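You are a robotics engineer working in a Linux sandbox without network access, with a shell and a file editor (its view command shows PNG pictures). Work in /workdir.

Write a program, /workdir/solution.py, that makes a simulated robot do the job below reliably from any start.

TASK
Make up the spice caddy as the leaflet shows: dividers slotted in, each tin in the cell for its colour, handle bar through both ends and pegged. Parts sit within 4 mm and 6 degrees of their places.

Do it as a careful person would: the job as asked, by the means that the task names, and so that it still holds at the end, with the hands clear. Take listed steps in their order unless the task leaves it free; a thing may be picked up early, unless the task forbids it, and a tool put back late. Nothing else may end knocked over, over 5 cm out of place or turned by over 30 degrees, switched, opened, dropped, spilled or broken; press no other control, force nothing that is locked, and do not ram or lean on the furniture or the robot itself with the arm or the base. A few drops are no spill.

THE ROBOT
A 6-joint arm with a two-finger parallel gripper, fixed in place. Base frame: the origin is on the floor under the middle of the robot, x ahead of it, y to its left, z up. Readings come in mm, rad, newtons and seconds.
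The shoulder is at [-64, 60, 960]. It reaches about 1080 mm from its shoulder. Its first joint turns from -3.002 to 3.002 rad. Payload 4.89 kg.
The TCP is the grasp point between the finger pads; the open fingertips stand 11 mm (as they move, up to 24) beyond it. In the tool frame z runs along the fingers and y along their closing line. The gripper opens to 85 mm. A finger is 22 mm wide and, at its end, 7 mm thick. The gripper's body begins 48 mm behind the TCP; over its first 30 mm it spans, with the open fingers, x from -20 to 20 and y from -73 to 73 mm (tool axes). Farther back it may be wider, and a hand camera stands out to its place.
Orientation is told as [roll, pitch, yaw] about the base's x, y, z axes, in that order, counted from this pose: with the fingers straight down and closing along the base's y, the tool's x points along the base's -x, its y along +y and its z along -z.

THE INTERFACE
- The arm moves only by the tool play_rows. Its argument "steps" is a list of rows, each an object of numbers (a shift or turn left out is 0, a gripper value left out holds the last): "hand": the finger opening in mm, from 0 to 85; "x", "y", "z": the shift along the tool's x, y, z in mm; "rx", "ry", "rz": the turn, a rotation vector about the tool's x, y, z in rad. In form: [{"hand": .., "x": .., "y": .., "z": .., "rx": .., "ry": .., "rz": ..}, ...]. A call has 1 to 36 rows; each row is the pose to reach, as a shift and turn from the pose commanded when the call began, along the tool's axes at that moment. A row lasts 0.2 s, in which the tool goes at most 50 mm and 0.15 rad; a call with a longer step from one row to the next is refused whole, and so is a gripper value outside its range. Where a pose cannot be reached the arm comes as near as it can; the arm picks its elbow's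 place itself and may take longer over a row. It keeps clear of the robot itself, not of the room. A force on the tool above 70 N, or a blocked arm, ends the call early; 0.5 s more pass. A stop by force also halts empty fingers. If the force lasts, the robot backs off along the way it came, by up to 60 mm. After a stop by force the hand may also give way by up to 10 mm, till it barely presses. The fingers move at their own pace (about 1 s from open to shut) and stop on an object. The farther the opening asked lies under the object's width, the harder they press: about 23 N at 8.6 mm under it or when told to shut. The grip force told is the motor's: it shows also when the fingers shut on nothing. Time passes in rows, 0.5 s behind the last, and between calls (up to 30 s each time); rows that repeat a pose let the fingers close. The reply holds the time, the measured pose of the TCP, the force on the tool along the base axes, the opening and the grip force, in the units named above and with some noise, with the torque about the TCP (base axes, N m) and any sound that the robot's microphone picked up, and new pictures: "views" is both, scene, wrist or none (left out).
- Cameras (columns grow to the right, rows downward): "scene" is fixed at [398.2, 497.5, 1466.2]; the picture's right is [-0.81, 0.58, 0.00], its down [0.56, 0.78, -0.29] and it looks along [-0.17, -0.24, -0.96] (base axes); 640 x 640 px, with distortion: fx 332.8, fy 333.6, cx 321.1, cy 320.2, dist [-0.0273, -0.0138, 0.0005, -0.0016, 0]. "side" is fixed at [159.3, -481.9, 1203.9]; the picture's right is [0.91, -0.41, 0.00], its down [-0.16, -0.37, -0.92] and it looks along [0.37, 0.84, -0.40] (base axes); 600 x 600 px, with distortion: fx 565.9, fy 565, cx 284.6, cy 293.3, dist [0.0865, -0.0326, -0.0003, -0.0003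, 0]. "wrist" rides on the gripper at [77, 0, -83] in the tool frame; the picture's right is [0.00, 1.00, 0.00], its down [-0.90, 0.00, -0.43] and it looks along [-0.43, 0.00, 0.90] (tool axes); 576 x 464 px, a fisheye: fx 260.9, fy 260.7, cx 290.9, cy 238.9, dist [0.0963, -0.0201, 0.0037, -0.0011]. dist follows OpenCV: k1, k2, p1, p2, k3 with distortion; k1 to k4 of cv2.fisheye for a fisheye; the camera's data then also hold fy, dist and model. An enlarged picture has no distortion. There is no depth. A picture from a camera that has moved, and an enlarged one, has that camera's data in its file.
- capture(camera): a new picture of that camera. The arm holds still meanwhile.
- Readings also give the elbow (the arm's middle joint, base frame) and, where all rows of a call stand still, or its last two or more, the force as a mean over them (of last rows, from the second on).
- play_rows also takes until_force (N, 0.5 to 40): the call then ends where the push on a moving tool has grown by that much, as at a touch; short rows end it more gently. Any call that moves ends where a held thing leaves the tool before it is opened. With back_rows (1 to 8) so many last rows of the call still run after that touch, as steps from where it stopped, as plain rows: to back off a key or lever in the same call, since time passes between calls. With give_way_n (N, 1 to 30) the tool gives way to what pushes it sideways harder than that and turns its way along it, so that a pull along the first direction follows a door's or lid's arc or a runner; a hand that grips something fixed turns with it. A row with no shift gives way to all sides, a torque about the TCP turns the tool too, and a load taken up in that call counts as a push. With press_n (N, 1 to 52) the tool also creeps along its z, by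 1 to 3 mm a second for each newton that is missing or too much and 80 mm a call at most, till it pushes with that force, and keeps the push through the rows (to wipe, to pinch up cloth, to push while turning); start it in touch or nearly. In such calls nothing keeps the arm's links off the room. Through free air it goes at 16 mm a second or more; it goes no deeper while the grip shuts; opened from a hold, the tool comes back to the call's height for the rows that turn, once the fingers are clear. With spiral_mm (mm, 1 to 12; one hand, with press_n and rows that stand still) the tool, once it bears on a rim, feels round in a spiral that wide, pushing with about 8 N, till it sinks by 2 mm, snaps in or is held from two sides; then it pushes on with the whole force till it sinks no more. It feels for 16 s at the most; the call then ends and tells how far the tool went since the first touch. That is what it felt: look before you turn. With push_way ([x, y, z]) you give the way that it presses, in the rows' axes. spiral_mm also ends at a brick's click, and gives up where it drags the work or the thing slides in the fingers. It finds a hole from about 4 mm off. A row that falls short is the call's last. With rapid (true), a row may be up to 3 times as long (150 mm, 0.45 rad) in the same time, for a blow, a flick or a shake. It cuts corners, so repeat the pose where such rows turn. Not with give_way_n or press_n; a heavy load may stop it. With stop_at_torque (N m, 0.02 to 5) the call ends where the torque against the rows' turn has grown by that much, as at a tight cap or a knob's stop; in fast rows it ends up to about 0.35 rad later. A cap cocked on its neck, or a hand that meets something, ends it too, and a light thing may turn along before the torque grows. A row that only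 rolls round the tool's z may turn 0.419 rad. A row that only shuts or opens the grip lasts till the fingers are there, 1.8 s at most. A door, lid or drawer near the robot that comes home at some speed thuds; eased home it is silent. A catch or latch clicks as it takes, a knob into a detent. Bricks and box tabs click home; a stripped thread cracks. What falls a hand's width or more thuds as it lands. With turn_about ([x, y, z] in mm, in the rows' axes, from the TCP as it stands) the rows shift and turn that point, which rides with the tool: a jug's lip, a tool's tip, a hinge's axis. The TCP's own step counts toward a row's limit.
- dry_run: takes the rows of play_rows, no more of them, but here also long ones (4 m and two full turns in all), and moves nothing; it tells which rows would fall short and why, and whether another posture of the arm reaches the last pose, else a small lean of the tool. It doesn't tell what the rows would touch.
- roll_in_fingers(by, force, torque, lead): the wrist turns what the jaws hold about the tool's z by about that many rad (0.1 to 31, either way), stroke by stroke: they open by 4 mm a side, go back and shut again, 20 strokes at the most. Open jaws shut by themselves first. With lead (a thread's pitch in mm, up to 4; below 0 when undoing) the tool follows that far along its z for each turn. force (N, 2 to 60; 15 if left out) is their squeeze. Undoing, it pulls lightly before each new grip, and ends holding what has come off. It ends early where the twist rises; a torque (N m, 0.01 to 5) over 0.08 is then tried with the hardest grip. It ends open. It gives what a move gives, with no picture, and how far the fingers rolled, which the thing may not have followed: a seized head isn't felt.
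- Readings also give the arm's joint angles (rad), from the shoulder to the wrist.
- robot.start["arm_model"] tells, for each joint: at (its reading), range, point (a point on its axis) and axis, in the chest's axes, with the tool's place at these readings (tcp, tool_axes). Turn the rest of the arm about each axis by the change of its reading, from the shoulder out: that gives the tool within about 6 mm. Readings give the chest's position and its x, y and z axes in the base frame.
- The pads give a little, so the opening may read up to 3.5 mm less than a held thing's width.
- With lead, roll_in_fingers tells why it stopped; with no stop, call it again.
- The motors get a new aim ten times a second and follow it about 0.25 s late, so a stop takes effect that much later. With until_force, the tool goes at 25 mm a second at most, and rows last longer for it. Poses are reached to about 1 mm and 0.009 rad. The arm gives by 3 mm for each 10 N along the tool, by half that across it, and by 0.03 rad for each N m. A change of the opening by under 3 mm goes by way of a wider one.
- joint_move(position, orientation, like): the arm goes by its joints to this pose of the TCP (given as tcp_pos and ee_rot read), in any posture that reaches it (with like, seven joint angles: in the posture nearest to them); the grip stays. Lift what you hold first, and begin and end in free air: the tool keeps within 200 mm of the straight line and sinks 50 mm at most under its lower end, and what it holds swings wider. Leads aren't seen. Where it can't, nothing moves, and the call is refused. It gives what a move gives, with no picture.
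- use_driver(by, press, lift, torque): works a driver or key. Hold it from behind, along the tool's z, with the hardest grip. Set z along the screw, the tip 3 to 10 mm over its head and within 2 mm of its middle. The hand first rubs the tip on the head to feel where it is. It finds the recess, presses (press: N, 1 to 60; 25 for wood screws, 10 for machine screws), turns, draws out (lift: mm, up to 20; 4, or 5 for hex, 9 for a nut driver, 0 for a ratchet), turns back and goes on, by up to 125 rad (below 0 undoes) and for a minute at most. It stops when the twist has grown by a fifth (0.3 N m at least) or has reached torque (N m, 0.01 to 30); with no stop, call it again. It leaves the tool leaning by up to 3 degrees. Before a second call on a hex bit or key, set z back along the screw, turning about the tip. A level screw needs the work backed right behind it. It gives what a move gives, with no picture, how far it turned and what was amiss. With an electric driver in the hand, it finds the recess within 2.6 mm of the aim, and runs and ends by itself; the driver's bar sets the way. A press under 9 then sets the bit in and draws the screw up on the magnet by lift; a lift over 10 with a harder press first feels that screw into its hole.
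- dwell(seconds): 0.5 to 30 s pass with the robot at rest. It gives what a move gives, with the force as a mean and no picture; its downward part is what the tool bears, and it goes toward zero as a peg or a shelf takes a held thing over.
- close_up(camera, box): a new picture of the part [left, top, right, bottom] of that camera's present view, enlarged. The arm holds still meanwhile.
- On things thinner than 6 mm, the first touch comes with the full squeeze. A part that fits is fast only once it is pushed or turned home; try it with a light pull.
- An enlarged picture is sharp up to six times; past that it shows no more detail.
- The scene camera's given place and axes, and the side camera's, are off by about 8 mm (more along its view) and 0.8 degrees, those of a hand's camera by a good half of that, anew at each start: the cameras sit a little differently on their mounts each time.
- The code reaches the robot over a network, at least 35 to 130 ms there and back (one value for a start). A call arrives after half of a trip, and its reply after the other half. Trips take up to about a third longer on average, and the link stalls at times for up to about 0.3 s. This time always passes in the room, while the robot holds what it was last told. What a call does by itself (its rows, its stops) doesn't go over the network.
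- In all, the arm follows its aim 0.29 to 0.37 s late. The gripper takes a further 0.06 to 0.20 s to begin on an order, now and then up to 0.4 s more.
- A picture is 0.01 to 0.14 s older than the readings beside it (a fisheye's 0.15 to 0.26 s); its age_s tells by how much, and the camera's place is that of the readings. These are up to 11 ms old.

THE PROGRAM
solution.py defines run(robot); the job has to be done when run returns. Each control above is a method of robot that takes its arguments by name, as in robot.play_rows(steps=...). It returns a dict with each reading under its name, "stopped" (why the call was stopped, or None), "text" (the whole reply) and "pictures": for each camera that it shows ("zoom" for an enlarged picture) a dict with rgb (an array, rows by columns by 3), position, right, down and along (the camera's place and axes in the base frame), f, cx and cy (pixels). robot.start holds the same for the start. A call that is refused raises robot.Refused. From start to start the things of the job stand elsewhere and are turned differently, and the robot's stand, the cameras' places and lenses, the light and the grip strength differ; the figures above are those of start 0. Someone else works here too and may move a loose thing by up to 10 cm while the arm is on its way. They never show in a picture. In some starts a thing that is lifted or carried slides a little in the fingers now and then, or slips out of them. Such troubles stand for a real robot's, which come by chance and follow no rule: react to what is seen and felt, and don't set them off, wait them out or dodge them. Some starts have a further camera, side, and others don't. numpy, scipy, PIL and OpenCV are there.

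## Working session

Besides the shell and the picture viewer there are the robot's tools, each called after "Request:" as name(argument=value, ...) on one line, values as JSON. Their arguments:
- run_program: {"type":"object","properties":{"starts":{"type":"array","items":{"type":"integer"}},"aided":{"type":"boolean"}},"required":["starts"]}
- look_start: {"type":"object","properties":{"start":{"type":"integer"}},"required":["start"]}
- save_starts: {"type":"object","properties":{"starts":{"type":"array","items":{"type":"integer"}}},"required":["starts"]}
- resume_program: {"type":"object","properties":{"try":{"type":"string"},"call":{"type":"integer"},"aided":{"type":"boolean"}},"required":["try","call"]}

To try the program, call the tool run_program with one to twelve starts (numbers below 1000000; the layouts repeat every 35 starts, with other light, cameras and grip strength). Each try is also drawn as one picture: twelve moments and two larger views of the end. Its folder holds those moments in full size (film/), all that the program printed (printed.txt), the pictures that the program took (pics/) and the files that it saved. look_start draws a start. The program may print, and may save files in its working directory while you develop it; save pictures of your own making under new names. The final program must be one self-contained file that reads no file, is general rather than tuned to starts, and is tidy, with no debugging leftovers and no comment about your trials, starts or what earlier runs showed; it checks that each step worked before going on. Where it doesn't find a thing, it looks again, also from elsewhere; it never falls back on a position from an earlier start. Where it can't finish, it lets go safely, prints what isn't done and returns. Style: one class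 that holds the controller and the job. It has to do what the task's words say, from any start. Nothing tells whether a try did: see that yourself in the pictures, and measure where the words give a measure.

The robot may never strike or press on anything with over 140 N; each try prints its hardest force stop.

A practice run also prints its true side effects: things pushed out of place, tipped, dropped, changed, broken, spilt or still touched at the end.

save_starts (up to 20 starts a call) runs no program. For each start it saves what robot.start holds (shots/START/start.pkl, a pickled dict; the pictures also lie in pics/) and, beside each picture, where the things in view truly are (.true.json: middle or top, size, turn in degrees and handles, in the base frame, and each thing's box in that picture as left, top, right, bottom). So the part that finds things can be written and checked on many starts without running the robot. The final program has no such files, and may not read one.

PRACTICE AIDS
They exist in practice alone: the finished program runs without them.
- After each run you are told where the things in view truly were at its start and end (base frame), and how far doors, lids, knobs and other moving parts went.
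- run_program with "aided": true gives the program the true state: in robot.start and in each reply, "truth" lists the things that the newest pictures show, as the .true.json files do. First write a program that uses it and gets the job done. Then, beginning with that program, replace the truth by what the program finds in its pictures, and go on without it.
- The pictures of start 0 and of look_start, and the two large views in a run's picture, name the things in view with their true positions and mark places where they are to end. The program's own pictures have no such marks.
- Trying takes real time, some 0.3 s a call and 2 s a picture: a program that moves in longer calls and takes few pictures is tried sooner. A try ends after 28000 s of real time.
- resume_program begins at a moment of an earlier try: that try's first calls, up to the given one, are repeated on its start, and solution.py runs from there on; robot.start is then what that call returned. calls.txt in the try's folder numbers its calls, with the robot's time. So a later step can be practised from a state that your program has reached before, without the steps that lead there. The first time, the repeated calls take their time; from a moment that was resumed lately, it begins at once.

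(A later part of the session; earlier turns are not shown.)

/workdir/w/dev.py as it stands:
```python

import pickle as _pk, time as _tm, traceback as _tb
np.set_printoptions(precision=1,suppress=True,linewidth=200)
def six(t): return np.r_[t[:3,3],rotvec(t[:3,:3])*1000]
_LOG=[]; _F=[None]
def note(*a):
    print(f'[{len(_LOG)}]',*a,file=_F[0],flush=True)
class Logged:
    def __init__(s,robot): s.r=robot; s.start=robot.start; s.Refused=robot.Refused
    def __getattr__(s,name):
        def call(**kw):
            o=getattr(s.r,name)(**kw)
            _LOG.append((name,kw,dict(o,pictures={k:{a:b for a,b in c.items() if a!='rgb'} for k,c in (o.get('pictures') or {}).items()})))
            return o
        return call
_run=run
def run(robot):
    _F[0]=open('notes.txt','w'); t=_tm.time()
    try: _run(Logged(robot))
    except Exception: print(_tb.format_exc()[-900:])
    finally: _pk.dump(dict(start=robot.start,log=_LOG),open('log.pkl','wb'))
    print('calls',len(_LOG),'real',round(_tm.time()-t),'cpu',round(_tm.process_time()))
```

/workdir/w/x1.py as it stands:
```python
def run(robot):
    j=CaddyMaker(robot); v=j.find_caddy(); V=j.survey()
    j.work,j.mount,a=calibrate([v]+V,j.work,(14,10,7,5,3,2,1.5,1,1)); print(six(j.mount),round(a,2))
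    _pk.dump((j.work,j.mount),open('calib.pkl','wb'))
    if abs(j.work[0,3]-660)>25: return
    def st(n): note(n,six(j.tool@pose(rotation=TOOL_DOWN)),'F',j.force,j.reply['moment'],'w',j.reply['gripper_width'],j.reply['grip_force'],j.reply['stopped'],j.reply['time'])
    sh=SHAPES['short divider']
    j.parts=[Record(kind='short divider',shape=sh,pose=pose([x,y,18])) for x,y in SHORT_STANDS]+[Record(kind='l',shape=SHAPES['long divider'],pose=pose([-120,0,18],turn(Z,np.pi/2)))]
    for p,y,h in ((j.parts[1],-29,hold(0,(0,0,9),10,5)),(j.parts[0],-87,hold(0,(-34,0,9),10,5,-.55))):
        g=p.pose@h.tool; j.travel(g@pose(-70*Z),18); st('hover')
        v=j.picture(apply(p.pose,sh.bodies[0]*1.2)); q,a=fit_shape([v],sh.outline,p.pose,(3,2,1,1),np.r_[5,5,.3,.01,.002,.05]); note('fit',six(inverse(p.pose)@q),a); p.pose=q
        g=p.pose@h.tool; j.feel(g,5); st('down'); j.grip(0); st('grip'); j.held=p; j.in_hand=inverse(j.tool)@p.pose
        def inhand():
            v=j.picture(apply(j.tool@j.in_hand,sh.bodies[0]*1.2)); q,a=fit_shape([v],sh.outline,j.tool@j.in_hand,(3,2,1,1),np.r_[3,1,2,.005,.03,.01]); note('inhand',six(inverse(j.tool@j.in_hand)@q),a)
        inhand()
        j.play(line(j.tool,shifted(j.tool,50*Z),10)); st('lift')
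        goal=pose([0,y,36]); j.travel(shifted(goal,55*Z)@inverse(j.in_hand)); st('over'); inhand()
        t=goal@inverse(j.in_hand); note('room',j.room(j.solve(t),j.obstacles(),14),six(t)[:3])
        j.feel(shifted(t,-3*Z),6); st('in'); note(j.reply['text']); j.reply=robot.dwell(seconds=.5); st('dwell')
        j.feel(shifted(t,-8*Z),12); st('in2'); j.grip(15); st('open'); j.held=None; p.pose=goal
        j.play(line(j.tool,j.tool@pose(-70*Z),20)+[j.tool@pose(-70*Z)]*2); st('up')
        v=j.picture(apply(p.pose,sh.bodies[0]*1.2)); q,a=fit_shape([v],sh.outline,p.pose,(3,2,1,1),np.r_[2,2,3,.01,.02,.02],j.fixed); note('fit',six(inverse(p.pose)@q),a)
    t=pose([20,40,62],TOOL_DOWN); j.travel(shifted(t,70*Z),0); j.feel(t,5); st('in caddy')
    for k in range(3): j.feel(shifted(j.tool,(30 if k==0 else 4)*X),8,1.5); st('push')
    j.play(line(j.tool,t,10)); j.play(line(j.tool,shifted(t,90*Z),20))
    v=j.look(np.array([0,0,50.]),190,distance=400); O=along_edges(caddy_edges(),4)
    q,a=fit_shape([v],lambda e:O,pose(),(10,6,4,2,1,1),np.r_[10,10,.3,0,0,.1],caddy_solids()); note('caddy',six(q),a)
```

View /workdir/w/m1.jpg

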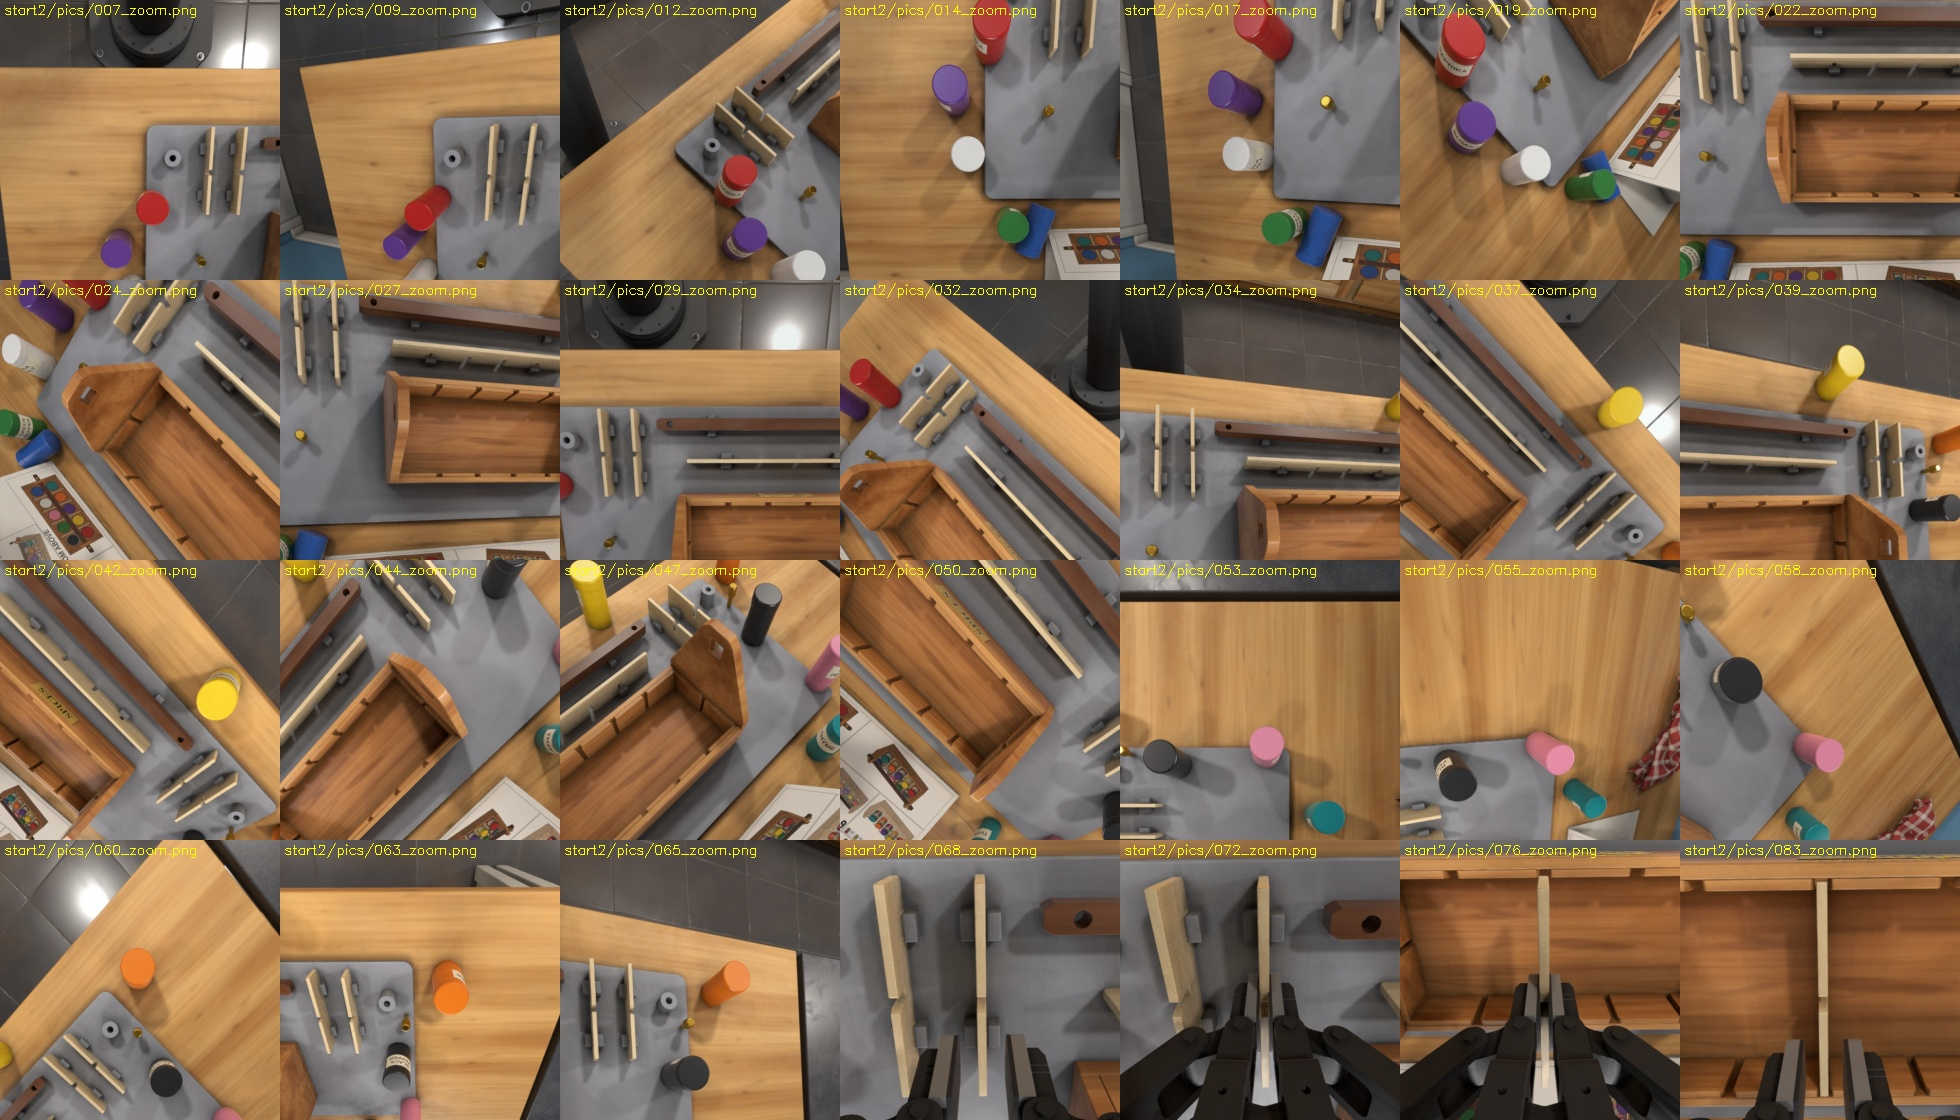

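```bash
cd /workdir && sed -i 's/(j.parts\[1\],-29,hold(0,(0,0,9),10,5)),(j.parts\[0\],-87,hold(0,(-34,0,9),10,5,-.55))//' w/x1.py && cat src/[a-m]_*.py w/x1.py w/dev.py > solution.py; python3 -c "import solution"
```

```text
(no output)
```

Request:
run_program(starts=[1,21,33,26,4,16,20])

```text
start 1: the program ran to its end; ended at 92 s after 51 calls; force stops 0; side effects: none; picture: runs/007_start1/film.png
truly, at the start (base frame, mm): short divider middle [630.0, 552.0, 768.0], turned 0.0 degrees; short divider middle [630.0, 598.0, 768.0], turned 0.0 degrees; short divider middle [630.0, 108.0, 768.0], turned 0.0 degrees; short divider middle [630.0, 62.0, 768.0], turned 0.0 degrees; long divider middle [640.0, 330.0, 768.0], turned -90.0 degrees; black spice tin middle [506.0, 391.0, 780.0], turned -4.0 degrees; green spice tin middle [720.0, -72.0, 780.0], turned 92.0 degrees; pink spice tin middle [920.0, 616.0, 780.0], turned -118.0 degrees; white spice tin middle [512.0, 230.0, 780.0], turned -37.0 degrees; blue spice tin middle [844.0, 0.0, 790.0], turned 32.0 degrees; red spice tin middle [528.0, -45.0, 780.0], turned 18.0 degrees; yellow spice tin middle [837.0, 718.0, 780.0], turned 122.0 degrees; purple spice tin middle [656.0, -13.0, 790.0], turned 169.0 degrees; orange spice tin middle [578.0, 506.0, 790.0], turned -4.0 degrees; teal spice tin middle [772.0, 605.0, 790.0], turned 144.0 degrees; handle bar middle [521.0, 634.0, 748.0], turned 90.0 degrees
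truly, at the end (base frame, mm): short divider middle [630.0, 552.0, 768.0], turned 0.0 degrees; short divider middle [630.0, 598.0, 768.0], turned 0.0 degrees; short divider middle [630.0, 108.0, 768.0], turned 0.0 degrees; short divider middle [630.0, 62.0, 768.0], turned 0.0 degrees; long divider middle [640.0, 330.0, 768.0], turned -90.0 degrees; black spice tin middle [506.0, 391.0, 780.0], turned -4.0 degrees; green spice tin middle [720.0, -72.0, 780.0], turned 92.0 degrees; pink spice tin middle [920.0, 616.0, 780.0], turned -118.0 degrees; white spice tin middle [512.0, 230.0, 780.0], turned -37.0 degrees; blue spice tin middle [844.0, 0.0, 790.0], turned 32.0 degrees; red spice tin middle [528.0, -45.0, 780.0], turned 18.0 degrees; yellow spice tin middle [837.0, 718.0, 780.0], turned 122.0 degrees; purple spice tin middle [656.0, -13.0, 790.0], turned 169.0 degrees; orange spice tin middle [578.0, 506.0, 790.0], turned -4.0 degrees; teal spice tin middle [772.0, 605.0, 790.0], turned 144.0 degrees; handle bar middle [521.0, 634.0, 748.0], turned 90.0 degrees
[-4.8  1.1  3.4 14.3  1.1 -1.5] 0.85
calls 51 real 74 cpu 5

start 21: the program ran to its end; ended at 95 s after 51 calls; force stops 0; side effects: none; picture: runs/007_start21/film.png
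truly, at the start (base frame, mm): short divider middle [480.0, 602.0, 768.0], turned 0.0 degrees; short divider middle [480.0, 648.0, 768.0], turned 0.0 degrees; short divider middle [480.0, 158.0, 768.0], turned 0.0 degrees; short divider middle [480.0, 112.0, 768.0], turned 0.0 degrees; long divider middle [490.0, 380.0, 768.0], turned -90.0 degrees; black spice tin middle [654.0, 782.0, 780.0], turned -117.0 degrees; green spice tin middle [612.0, -52.0, 761.0], turned -8.0 degrees; pink spice tin middle [785.0, 684.0, 780.0], turned -82.0 degrees; white spice tin middle [507.0, -9.0, 780.0], turned -93.0 degrees; blue spice tin middle [764.0, 24.0, 780.0], turned -81.0 degrees; red spice tin middle [689.0, -16.0, 780.0], turned -115.0 degrees; yellow spice tin middle [358.0, 666.0, 780.0], turned 174.0 degrees; purple spice tin middle [616.0, 92.0, 790.0], turned 174.0 degrees; orange spice tin middle [712.0, 682.0, 790.0], turned 137.0 degrees; teal spice tin middle [506.0, 771.0, 780.0], turned -27.0 degrees; handle bar middle [438.0, 380.0, 768.0], turned -90.0 degrees
truly, at the end (base frame, mm): short divider middle [480.0, 602.0, 768.0], turned 0.0 degrees; short divider middle [480.0, 648.0, 768.0], turned 0.0 degrees; short divider middle [480.0, 158.0, 768.0], turned 0.0 degrees; short divider middle [480.0, 112.0, 768.0], turned 0.0 degrees; long divider middle [490.0, 380.0, 768.0], turned -90.0 degrees; black spice tin middle [654.0, 782.0, 780.0], turned -117.0 degrees; green spice tin middle [612.0, -52.0, 761.0], turned -8.0 degrees; pink spice tin middle [785.0, 684.0, 780.0], turned -82.0 degrees; white spice tin middle [507.0, -9.0, 780.0], turned -93.0 degrees; blue spice tin middle [764.0, 24.0, 780.0], turned -81.0 degrees; red spice tin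 middle [689.0, -16.0, 780.0], turned -115.0 degrees; yellow spice tin middle [358.0, 666.0, 780.0], turned 174.0 degrees; purple spice tin middle [616.0, 92.0, 790.0], turned 174.0 degrees; orange spice tin middle [712.0, 682.0, 790.0], turned 137.0 degrees; teal spice tin middle [506.0, 771.0, 780.0], turned -27.0 degrees; handle bar middle [438.0, 380.0, 768.0], turned -90.0 degrees
[ 2.1 -2.3  5.5 -2.9 -0.4  0.9] 0.83
calls 51 real 79 cpu 6

start 33: the program ran to its end; ended at 100 s after 53 calls; force stops 0; side effects: none; picture: runs/007_start33/film.png
truly, at the start (base frame, mm): short divider middle [580.0, 602.0, 768.0], turned 0.0 degrees; short divider middle [580.0, 648.0, 768.0], turned 0.0 degrees; short divider middle [580.0, 158.0, 768.0], turned 0.0 degrees; short divider middle [580.0, 112.0, 768.0], turned 0.0 degrees; long divider middle [590.0, 380.0, 768.0], turned -90.0 degrees; black spice tin middle [879.0, 646.0, 780.0], turned -164.0 degrees; green spice tin middle [467.0, 166.0, 780.0], turned 1.0 degrees; pink spice tin middle [725.0, 615.0, 790.0], turned -10.0 degrees; white spice tin middle [482.0, 15.0, 780.0], turned 163.0 degrees; blue spice tin middle [817.0, 135.0, 790.0], turned -148.0 degrees; red spice tin middle [577.0, -42.0, 762.0], turned -174.0 degrees; yellow spice tin middle [485.0, 749.0, 780.0], turned -65.0 degrees; purple spice tin middle [808.0, -13.0, 780.0], turned 117.0 degrees; orange spice tin middle [570.0, 784.0, 780.0], turned -153.0 degrees; teal spice tin middle [795.0, 687.0, 790.0], turned 170.0 degrees; handle bar middle [538.0, 380.0, 768.0], turned -90.0 degrees
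truly, at the end (base frame, mm): short divider middle [580.0, 602.0, 768.0], turned 0.0 degrees; short divider middle [580.0, 648.0, 768.0], turned 0.0 degrees; short divider middle [580.0, 158.0, 768.0], turned 0.0 degrees; short divider middle [580.0, 112.0, 768.0], turned 0.0 degrees; long divider middle [590.0, 380.0, 768.0], turned -90.0 degrees; black spice tin middle [879.0, 646.0, 780.0], turned -164.0 degrees; green spice tin middle [467.0, 166.0, 780.0], turned 1.0 degrees; pink spice tin middle [725.0, 615.0, 790.0], turned -10.0 degrees; white spice tin middle [482.0, 15.0, 780.0], turned 163.0 degrees; blue spice tin middle [817.0, 135.0, 790.0], turned -148.0 degrees; red spice tin middle [577.0, -42.0, 762.0], turned -174.0 degrees; yellow spice tin middle [485.0, 749.0, 780.0], turned -65.0 degrees; purple spice tin middle [808.0, -13.0, 780.0], turned 117.0 degrees; orange spice tin middle [570.0, 784.0, 780.0], turned -153.0 degrees; teal spice tin middle [795.0, 687.0, 790.0], turned 170.0 degrees; handle bar middle [538.0, 380.0, 768.0], turned -90.0 degrees
[-1.8  1.2  0.8  7.7  1.9  4.9] 0.81
calls 53 real 84 cpu 8

start 26: the program ran to its end; ended at 117 s after 60 calls; force stops 0; side effects: none; picture: runs/007_start26/film.png
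truly, at the start (base frame, mm): short divider middle [530.0, 702.0, 768.0], turned 0.0 degrees; short divider middle [530.0, 748.0, 768.0], turned 0.0 degrees; short divider middle [530.0, 258.0, 768.0], turned 0.0 degrees; short divider middle [530.0, 212.0, 768.0], turned 0.0 degrees; long divider middle [540.0, 480.0, 768.0], turned -90.0 degrees; black spice tin middle [571.0, 865.0, 780.0], turned -171.0 degrees; green spice tin middle [461.0, 131.0, 790.0], turned 179.0 degrees; pink spice tin middle [477.0, 803.0, 790.0], turned 156.0 degrees; white spice tin middle [574.0, 65.0, 762.0], turned -180.0 degrees; blue spice tin middle [741.0, 221.0, 790.0], turned 29.0 degrees; red spice tin middle [708.0, 74.0, 780.0], turned 114.0 degrees; yellow spice tin middle [649.0, 708.0, 790.0], turned 102.0 degrees; purple spice tin middle [864.0, 93.0, 762.0], turned -97.0 degrees; orange spice tin middle [417.0, 703.0, 780.0], turned 125.0 degrees; teal spice tin middle [664.0, 829.0, 790.0], turned -90.0 degrees; handle bar middle [488.0, 480.0, 768.0], turned -90.0 degrees
truly, at the end (base frame, mm): short divider middle [530.0, 702.0, 768.0], turned 0.0 degrees; short divider middle [530.0, 748.0, 768.0], turned 0.0 degrees; short divider middle [530.0, 258.0, 768.0], turned 0.0 degrees; short divider middle [530.0, 212.0, 768.0], turned 0.0 degrees; long divider middle [540.0, 480.0, 768.0], turned -90.0 degrees; black spice tin middle [571.0, 865.0, 780.0], turned -171.0 degrees; green spice tin middle [461.0, 131.0, 790.0], turned 179.0 degrees; pink spice tin middle [477.0, 803.0, 790.0], turned 156.0 degrees; white spice tin middle [574.0, 65.0, 762.0], turned -180.0 degrees; blue spice tin middle [741.0, 221.0, 790.0], turned 29.0 degrees; red spice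 tin middle [708.0, 74.0, 780.0], turned 114.0 degrees; yellow spice tin middle [649.0, 708.0, 790.0], turned 102.0 degrees; purple spice tin middle [864.0, 93.0, 762.0], turned -97.0 degrees; orange spice tin middle [417.0, 703.0, 780.0], turned 125.0 degrees; teal spice tin middle [664.0, 829.0, 790.0], turned -90.0 degrees; handle bar middle [488.0, 480.0, 768.0], turned -90.0 degrees
[  0.9   0.2 -14.6  -0.1   0.2   1.3] 0.88
calls 60 real 85 cpu 5

start 4: the program ran to its end; ended at 93 s after 51 calls; force stops 0; side effects: none; picture: runs/007_start4/film.png
truly, at the start (base frame, mm): short divider middle [580.0, 552.0, 768.0], turned 0.0 degrees; short divider middle [580.0, 598.0, 768.0], turned 0.0 degrees; short divider middle [580.0, 108.0, 768.0], turned 0.0 degrees; short divider middle [580.0, 62.0, 768.0], turned 0.0 degrees; long divider middle [590.0, 330.0, 768.0], turned -90.0 degrees; black spice tin middle [451.0, 476.0, 761.0], turned 87.0 degrees; green spice tin middle [727.0, 75.0, 790.0], turned 127.0 degrees; pink spice tin middle [718.0, 556.0, 790.0], turned 128.0 degrees; white spice tin middle [713.0, -83.0, 780.0], turned -20.0 degrees; blue spice tin middle [801.0, -105.0, 761.0], turned -176.0 degrees; red spice tin middle [821.0, 198.0, 790.0], turned -68.0 degrees; yellow spice tin middle [865.0, 691.0, 780.0], turned 75.0 degrees; purple spice tin middle [641.0, -102.0, 762.0], turned 5.0 degrees; orange spice tin middle [462.0, 645.0, 780.0], turned -32.0 degrees; teal spice tin middle [763.0, 766.0, 761.0], turned -1.0 degrees; handle bar middle [484.0, 160.0, 748.0], turned 87.0 degrees
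truly, at the end (base frame, mm): short divider middle [580.0, 552.0, 768.0], turned 0.0 degrees; short divider middle [580.0, 598.0, 768.0], turned 0.0 degrees; short divider middle [580.0, 108.0, 768.0], turned 0.0 degrees; short divider middle [580.0, 62.0, 768.0], turned 0.0 degrees; long divider middle [590.0, 330.0, 768.0], turned -90.0 degrees; black spice tin middle [451.0, 476.0, 761.0], turned 87.0 degrees; green spice tin middle [727.0, 75.0, 790.0], turned 127.0 degrees; pink spice tin middle [718.0, 556.0, 790.0], turned 128.0 degrees; white spice tin middle [713.0, -83.0, 780.0], turned -20.0 degrees; blue spice tin middle [801.0, -105.0, 761.0], turned -176.0 degrees; red spice tin middle [821.0, 198.0, 790.0], turned -68.0 degrees; yellow spice tin middle [865.0, 691.0, 780.0], turned 75.0 degrees; purple spice tin middle [641.0, -102.0, 762.0], turned 5.0 degrees; orange spice tin middle [462.0, 645.0, 780.0], turned -32.0 degrees; teal spice tin middle [763.0, 766.0, 761.0], turned -1.0 degrees; handle bar middle [484.0, 160.0, 748.0], turned 87.0 degrees
[ 0.3  0.5  6.4 10.  -5.3 -0.4] 0.9
calls 51 real 73 cpu 6

start 16: the program ran to its end; ended at 110 s after 60 calls; force stops 0; side effects: none; picture: runs/007_start16/film.png
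truly, at the start (base frame, mm): short divider middle [530.0, 552.0, 768.0], turned 0.0 degrees; short divider middle [530.0, 598.0, 768.0], turned 0.0 degrees; short divider middle [530.0, 108.0, 768.0], turned 0.0 degrees; short divider middle [530.0, 62.0, 768.0], turned 0.0 degrees; long divider middle [540.0, 330.0, 768.0], turned -90.0 degrees; black spice tin middle [674.0, 588.0, 790.0], turned 136.0 degrees; green spice tin middle [620.0, -77.0, 780.0], turned 33.0 degrees; pink spice tin middle [591.0, 721.0, 780.0], turned 46.0 degrees; white spice tin middle [512.0, -65.0, 780.0], turned -158.0 degrees; blue spice tin middle [825.0, 25.0, 780.0], turned -170.0 degrees; red spice tin middle [407.0, 128.0, 780.0], turned -26.0 degrees; yellow spice tin middle [704.0, 763.0, 762.0], turned -4.0 degrees; purple spice tin middle [661.0, 25.0, 790.0], turned -36.0 degrees; orange spice tin middle [860.0, 596.0, 761.0], turned 95.0 degrees; teal spice tin middle [549.0, 750.0, 762.0], turned 175.0 degrees; handle bar middle [488.0, 330.0, 768.0], turned -90.0 degrees
truly, at the end (base frame, mm): short divider middle [530.0, 552.0, 768.0], turned 0.0 degrees; short divider middle [530.0, 598.0, 768.0], turned 0.0 degrees; short divider middle [530.0, 108.0, 768.0], turned 0.0 degrees; short divider middle [530.0, 62.0, 768.0], turned 0.0 degrees; long divider middle [540.0, 330.0, 768.0], turned -90.0 degrees; black spice tin middle [674.0, 588.0, 790.0], turned 136.0 degrees; green spice tin middle [620.0, -77.0, 780.0], turned 33.0 degrees; pink spice tin middle [591.0, 721.0, 780.0], turned 46.0 degrees; white spice tin middle [512.0, -65.0, 780.0], turned -158.0 degrees; blue spice tin middle [825.0, 25.0, 780.0], turned -170.0 degrees; red spice tin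 middle [407.0, 128.0, 780.0], turned -26.0 degrees; yellow spice tin middle [704.0, 763.0, 762.0], turned -4.0 degrees; purple spice tin middle [661.0, 25.0, 790.0], turned -36.0 degrees; orange spice tin middle [860.0, 596.0, 761.0], turned 95.0 degrees; teal spice tin middle [549.0, 750.0, 762.0], turned 175.0 degrees; handle bar middle [488.0, 330.0, 768.0], turned -90.0 degrees
[ 0.9  1.4 -1.9  9.8 -5.1 -6.6] 0.88
calls 60 real 86 cpu 6

start 20: the program ran to its end; ended at 94 s after 51 calls; force stops 0; side effects: none; picture: runs/007_start20/film.png
truly, at the start (base frame, mm): short divider middle [624.0, -197.0, 768.0], turned -45.0 degrees; short divider middle [656.0, -164.0, 768.0], turned -45.0 degrees; short divider middle [310.0, -511.0, 768.0], turned -45.0 degrees; short divider middle [277.0, -543.0, 768.0], turned -45.0 degrees; long divider middle [474.0, -361.0, 768.0], turned -135.0 degrees; black spice tin middle [877.0, -300.0, 790.0], turned 166.0 degrees; green spice tin middle [507.0, -755.0, 780.0], turned -167.0 degrees; pink spice tin middle [815.0, -257.0, 790.0], turned -3.0 degrees; white spice tin middle [197.0, -544.0, 790.0], turned 32.0 degrees; blue spice tin middle [140.0, -578.0, 780.0], turned 141.0 degrees; red spice tin middle [260.0, -730.0, 780.0], turned -131.0 degrees; yellow spice tin middle [684.0, -79.0, 790.0], turned 123.0 degrees; purple spice tin middle [453.0, -665.0, 790.0], turned 59.0 degrees; orange spice tin middle [816.0, -115.0, 761.0], turned -48.0 degrees; teal spice tin middle [866.0, -189.0, 780.0], turned -64.0 degrees; handle bar middle [407.0, -278.0, 754.0], turned 56.0 degrees
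truly, at the end (base frame, mm): short divider middle [624.0, -197.0, 768.0], turned -45.0 degrees; short divider middle [656.0, -164.0, 768.0], turned -45.0 degrees; short divider middle [310.0, -511.0, 768.0], turned -45.0 degrees; short divider middle [277.0, -543.0, 768.0], turned -45.0 degrees; long divider middle [474.0, -361.0, 768.0], turned -135.0 degrees; black spice tin middle [877.0, -300.0, 790.0], turned 166.0 degrees; green spice tin middle [507.0, -755.0, 780.0], turned -167.0 degrees; pink spice tin middle [815.0, -257.0, 790.0], turned -3.0 degrees; white spice tin middle [197.0, -544.0, 790.0], turned 32.0 degrees; blue spice tin middle [140.0, -578.0, 780.0], turned 141.0 degrees; red spice tin middle [260.0, -730.0, 780.0], turned -131.0 degrees; yellow spice tin middle [684.0, -79.0, 790.0], turned 123.0 degrees; purple spice tin middle [453.0, -665.0, 790.0], turned 59.0 degrees; orange spice tin middle [816.0, -115.0, 761.0], turned -48.0 degrees; teal spice tin middle [866.0, -189.0, 780.0], turned -64.0 degrees; handle bar middle [407.0, -278.0, 754.0], turned 56.0 degrees
[-0.1  4.7 -3.2 -7.4  1.5  0.2] 0.87
calls 51 real 76 cpu 6
```

```bash
cd /workdir; cut -c1-150 runs/007_start{16,26}/notes.txt
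```

```text
[53] in caddy [19.5 40.1 60.4 -3.7 -2.2 -2.4] F [-1.1 -0.1 -0.3] [-0.01, -0.02, 0.01] w 0.0 30.4 None 95.6
[54] push [47.3 38.2 61.2 -3.7  0.8 -2.4] F [-7.9 -0.7  1.5] [-0.04, 0.03, 0.0] w 0.0 27.3 None 100.3
[55] push [50.3 38.4 61.4 -3.7 -3.2 -4.4] F [-0.2 -0.6 -0.2] [0.03, -0.02, -0.01] w 0.0 30.7 stopped in row 3: the force on the tool changed by as muc
[56] push [52.2 39.  62.  -3.7 -3.2 -4.4] F [-0.7  0.   0.7] [0.02, 0.01, -0.03] w 0.0 30.7 stopped in row 3: the force on the tool changed by as much
[60] caddy [  3.9   0.8   0.3   0.   -0.  -20.1] 0.8819742489270386
[53] in caddy [19.5 40.2 61.8 -1.  -2.4  6.3] F [ 0.6 -0.4  0. ] [-0.02, -0.04, 0.03] w 0.0 28.4 None 103.1
[54] push [46.9 40.7 62.7 -1.  -4.4  6.3] F [ 0.6  0.8 -0.4] [0.02, 0.01, -0.01] w 0.0 28.4 stopped in row 20: the force on the tool changed by as muc
[55] push [46.9 40.5 62.7 -1.  -2.4  6.3] F [-0.6  0.   0.5] [0.01, 0.01, -0.04] w 0.0 27.7 stopped in row 3: the force on the tool changed by as much
[56] push [47.2 40.4 62.6 -1.  -2.4  6.3] F [-0.1  0.4  0.2] [-0.01, 0.0, 0.03] w 0.0 28.5 stopped in row 3: the force on the tool changed by as much 
[60] caddy [ 1.1  0.2  0.3 -0.  -0.  -5.4] 0.937007874015748
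```

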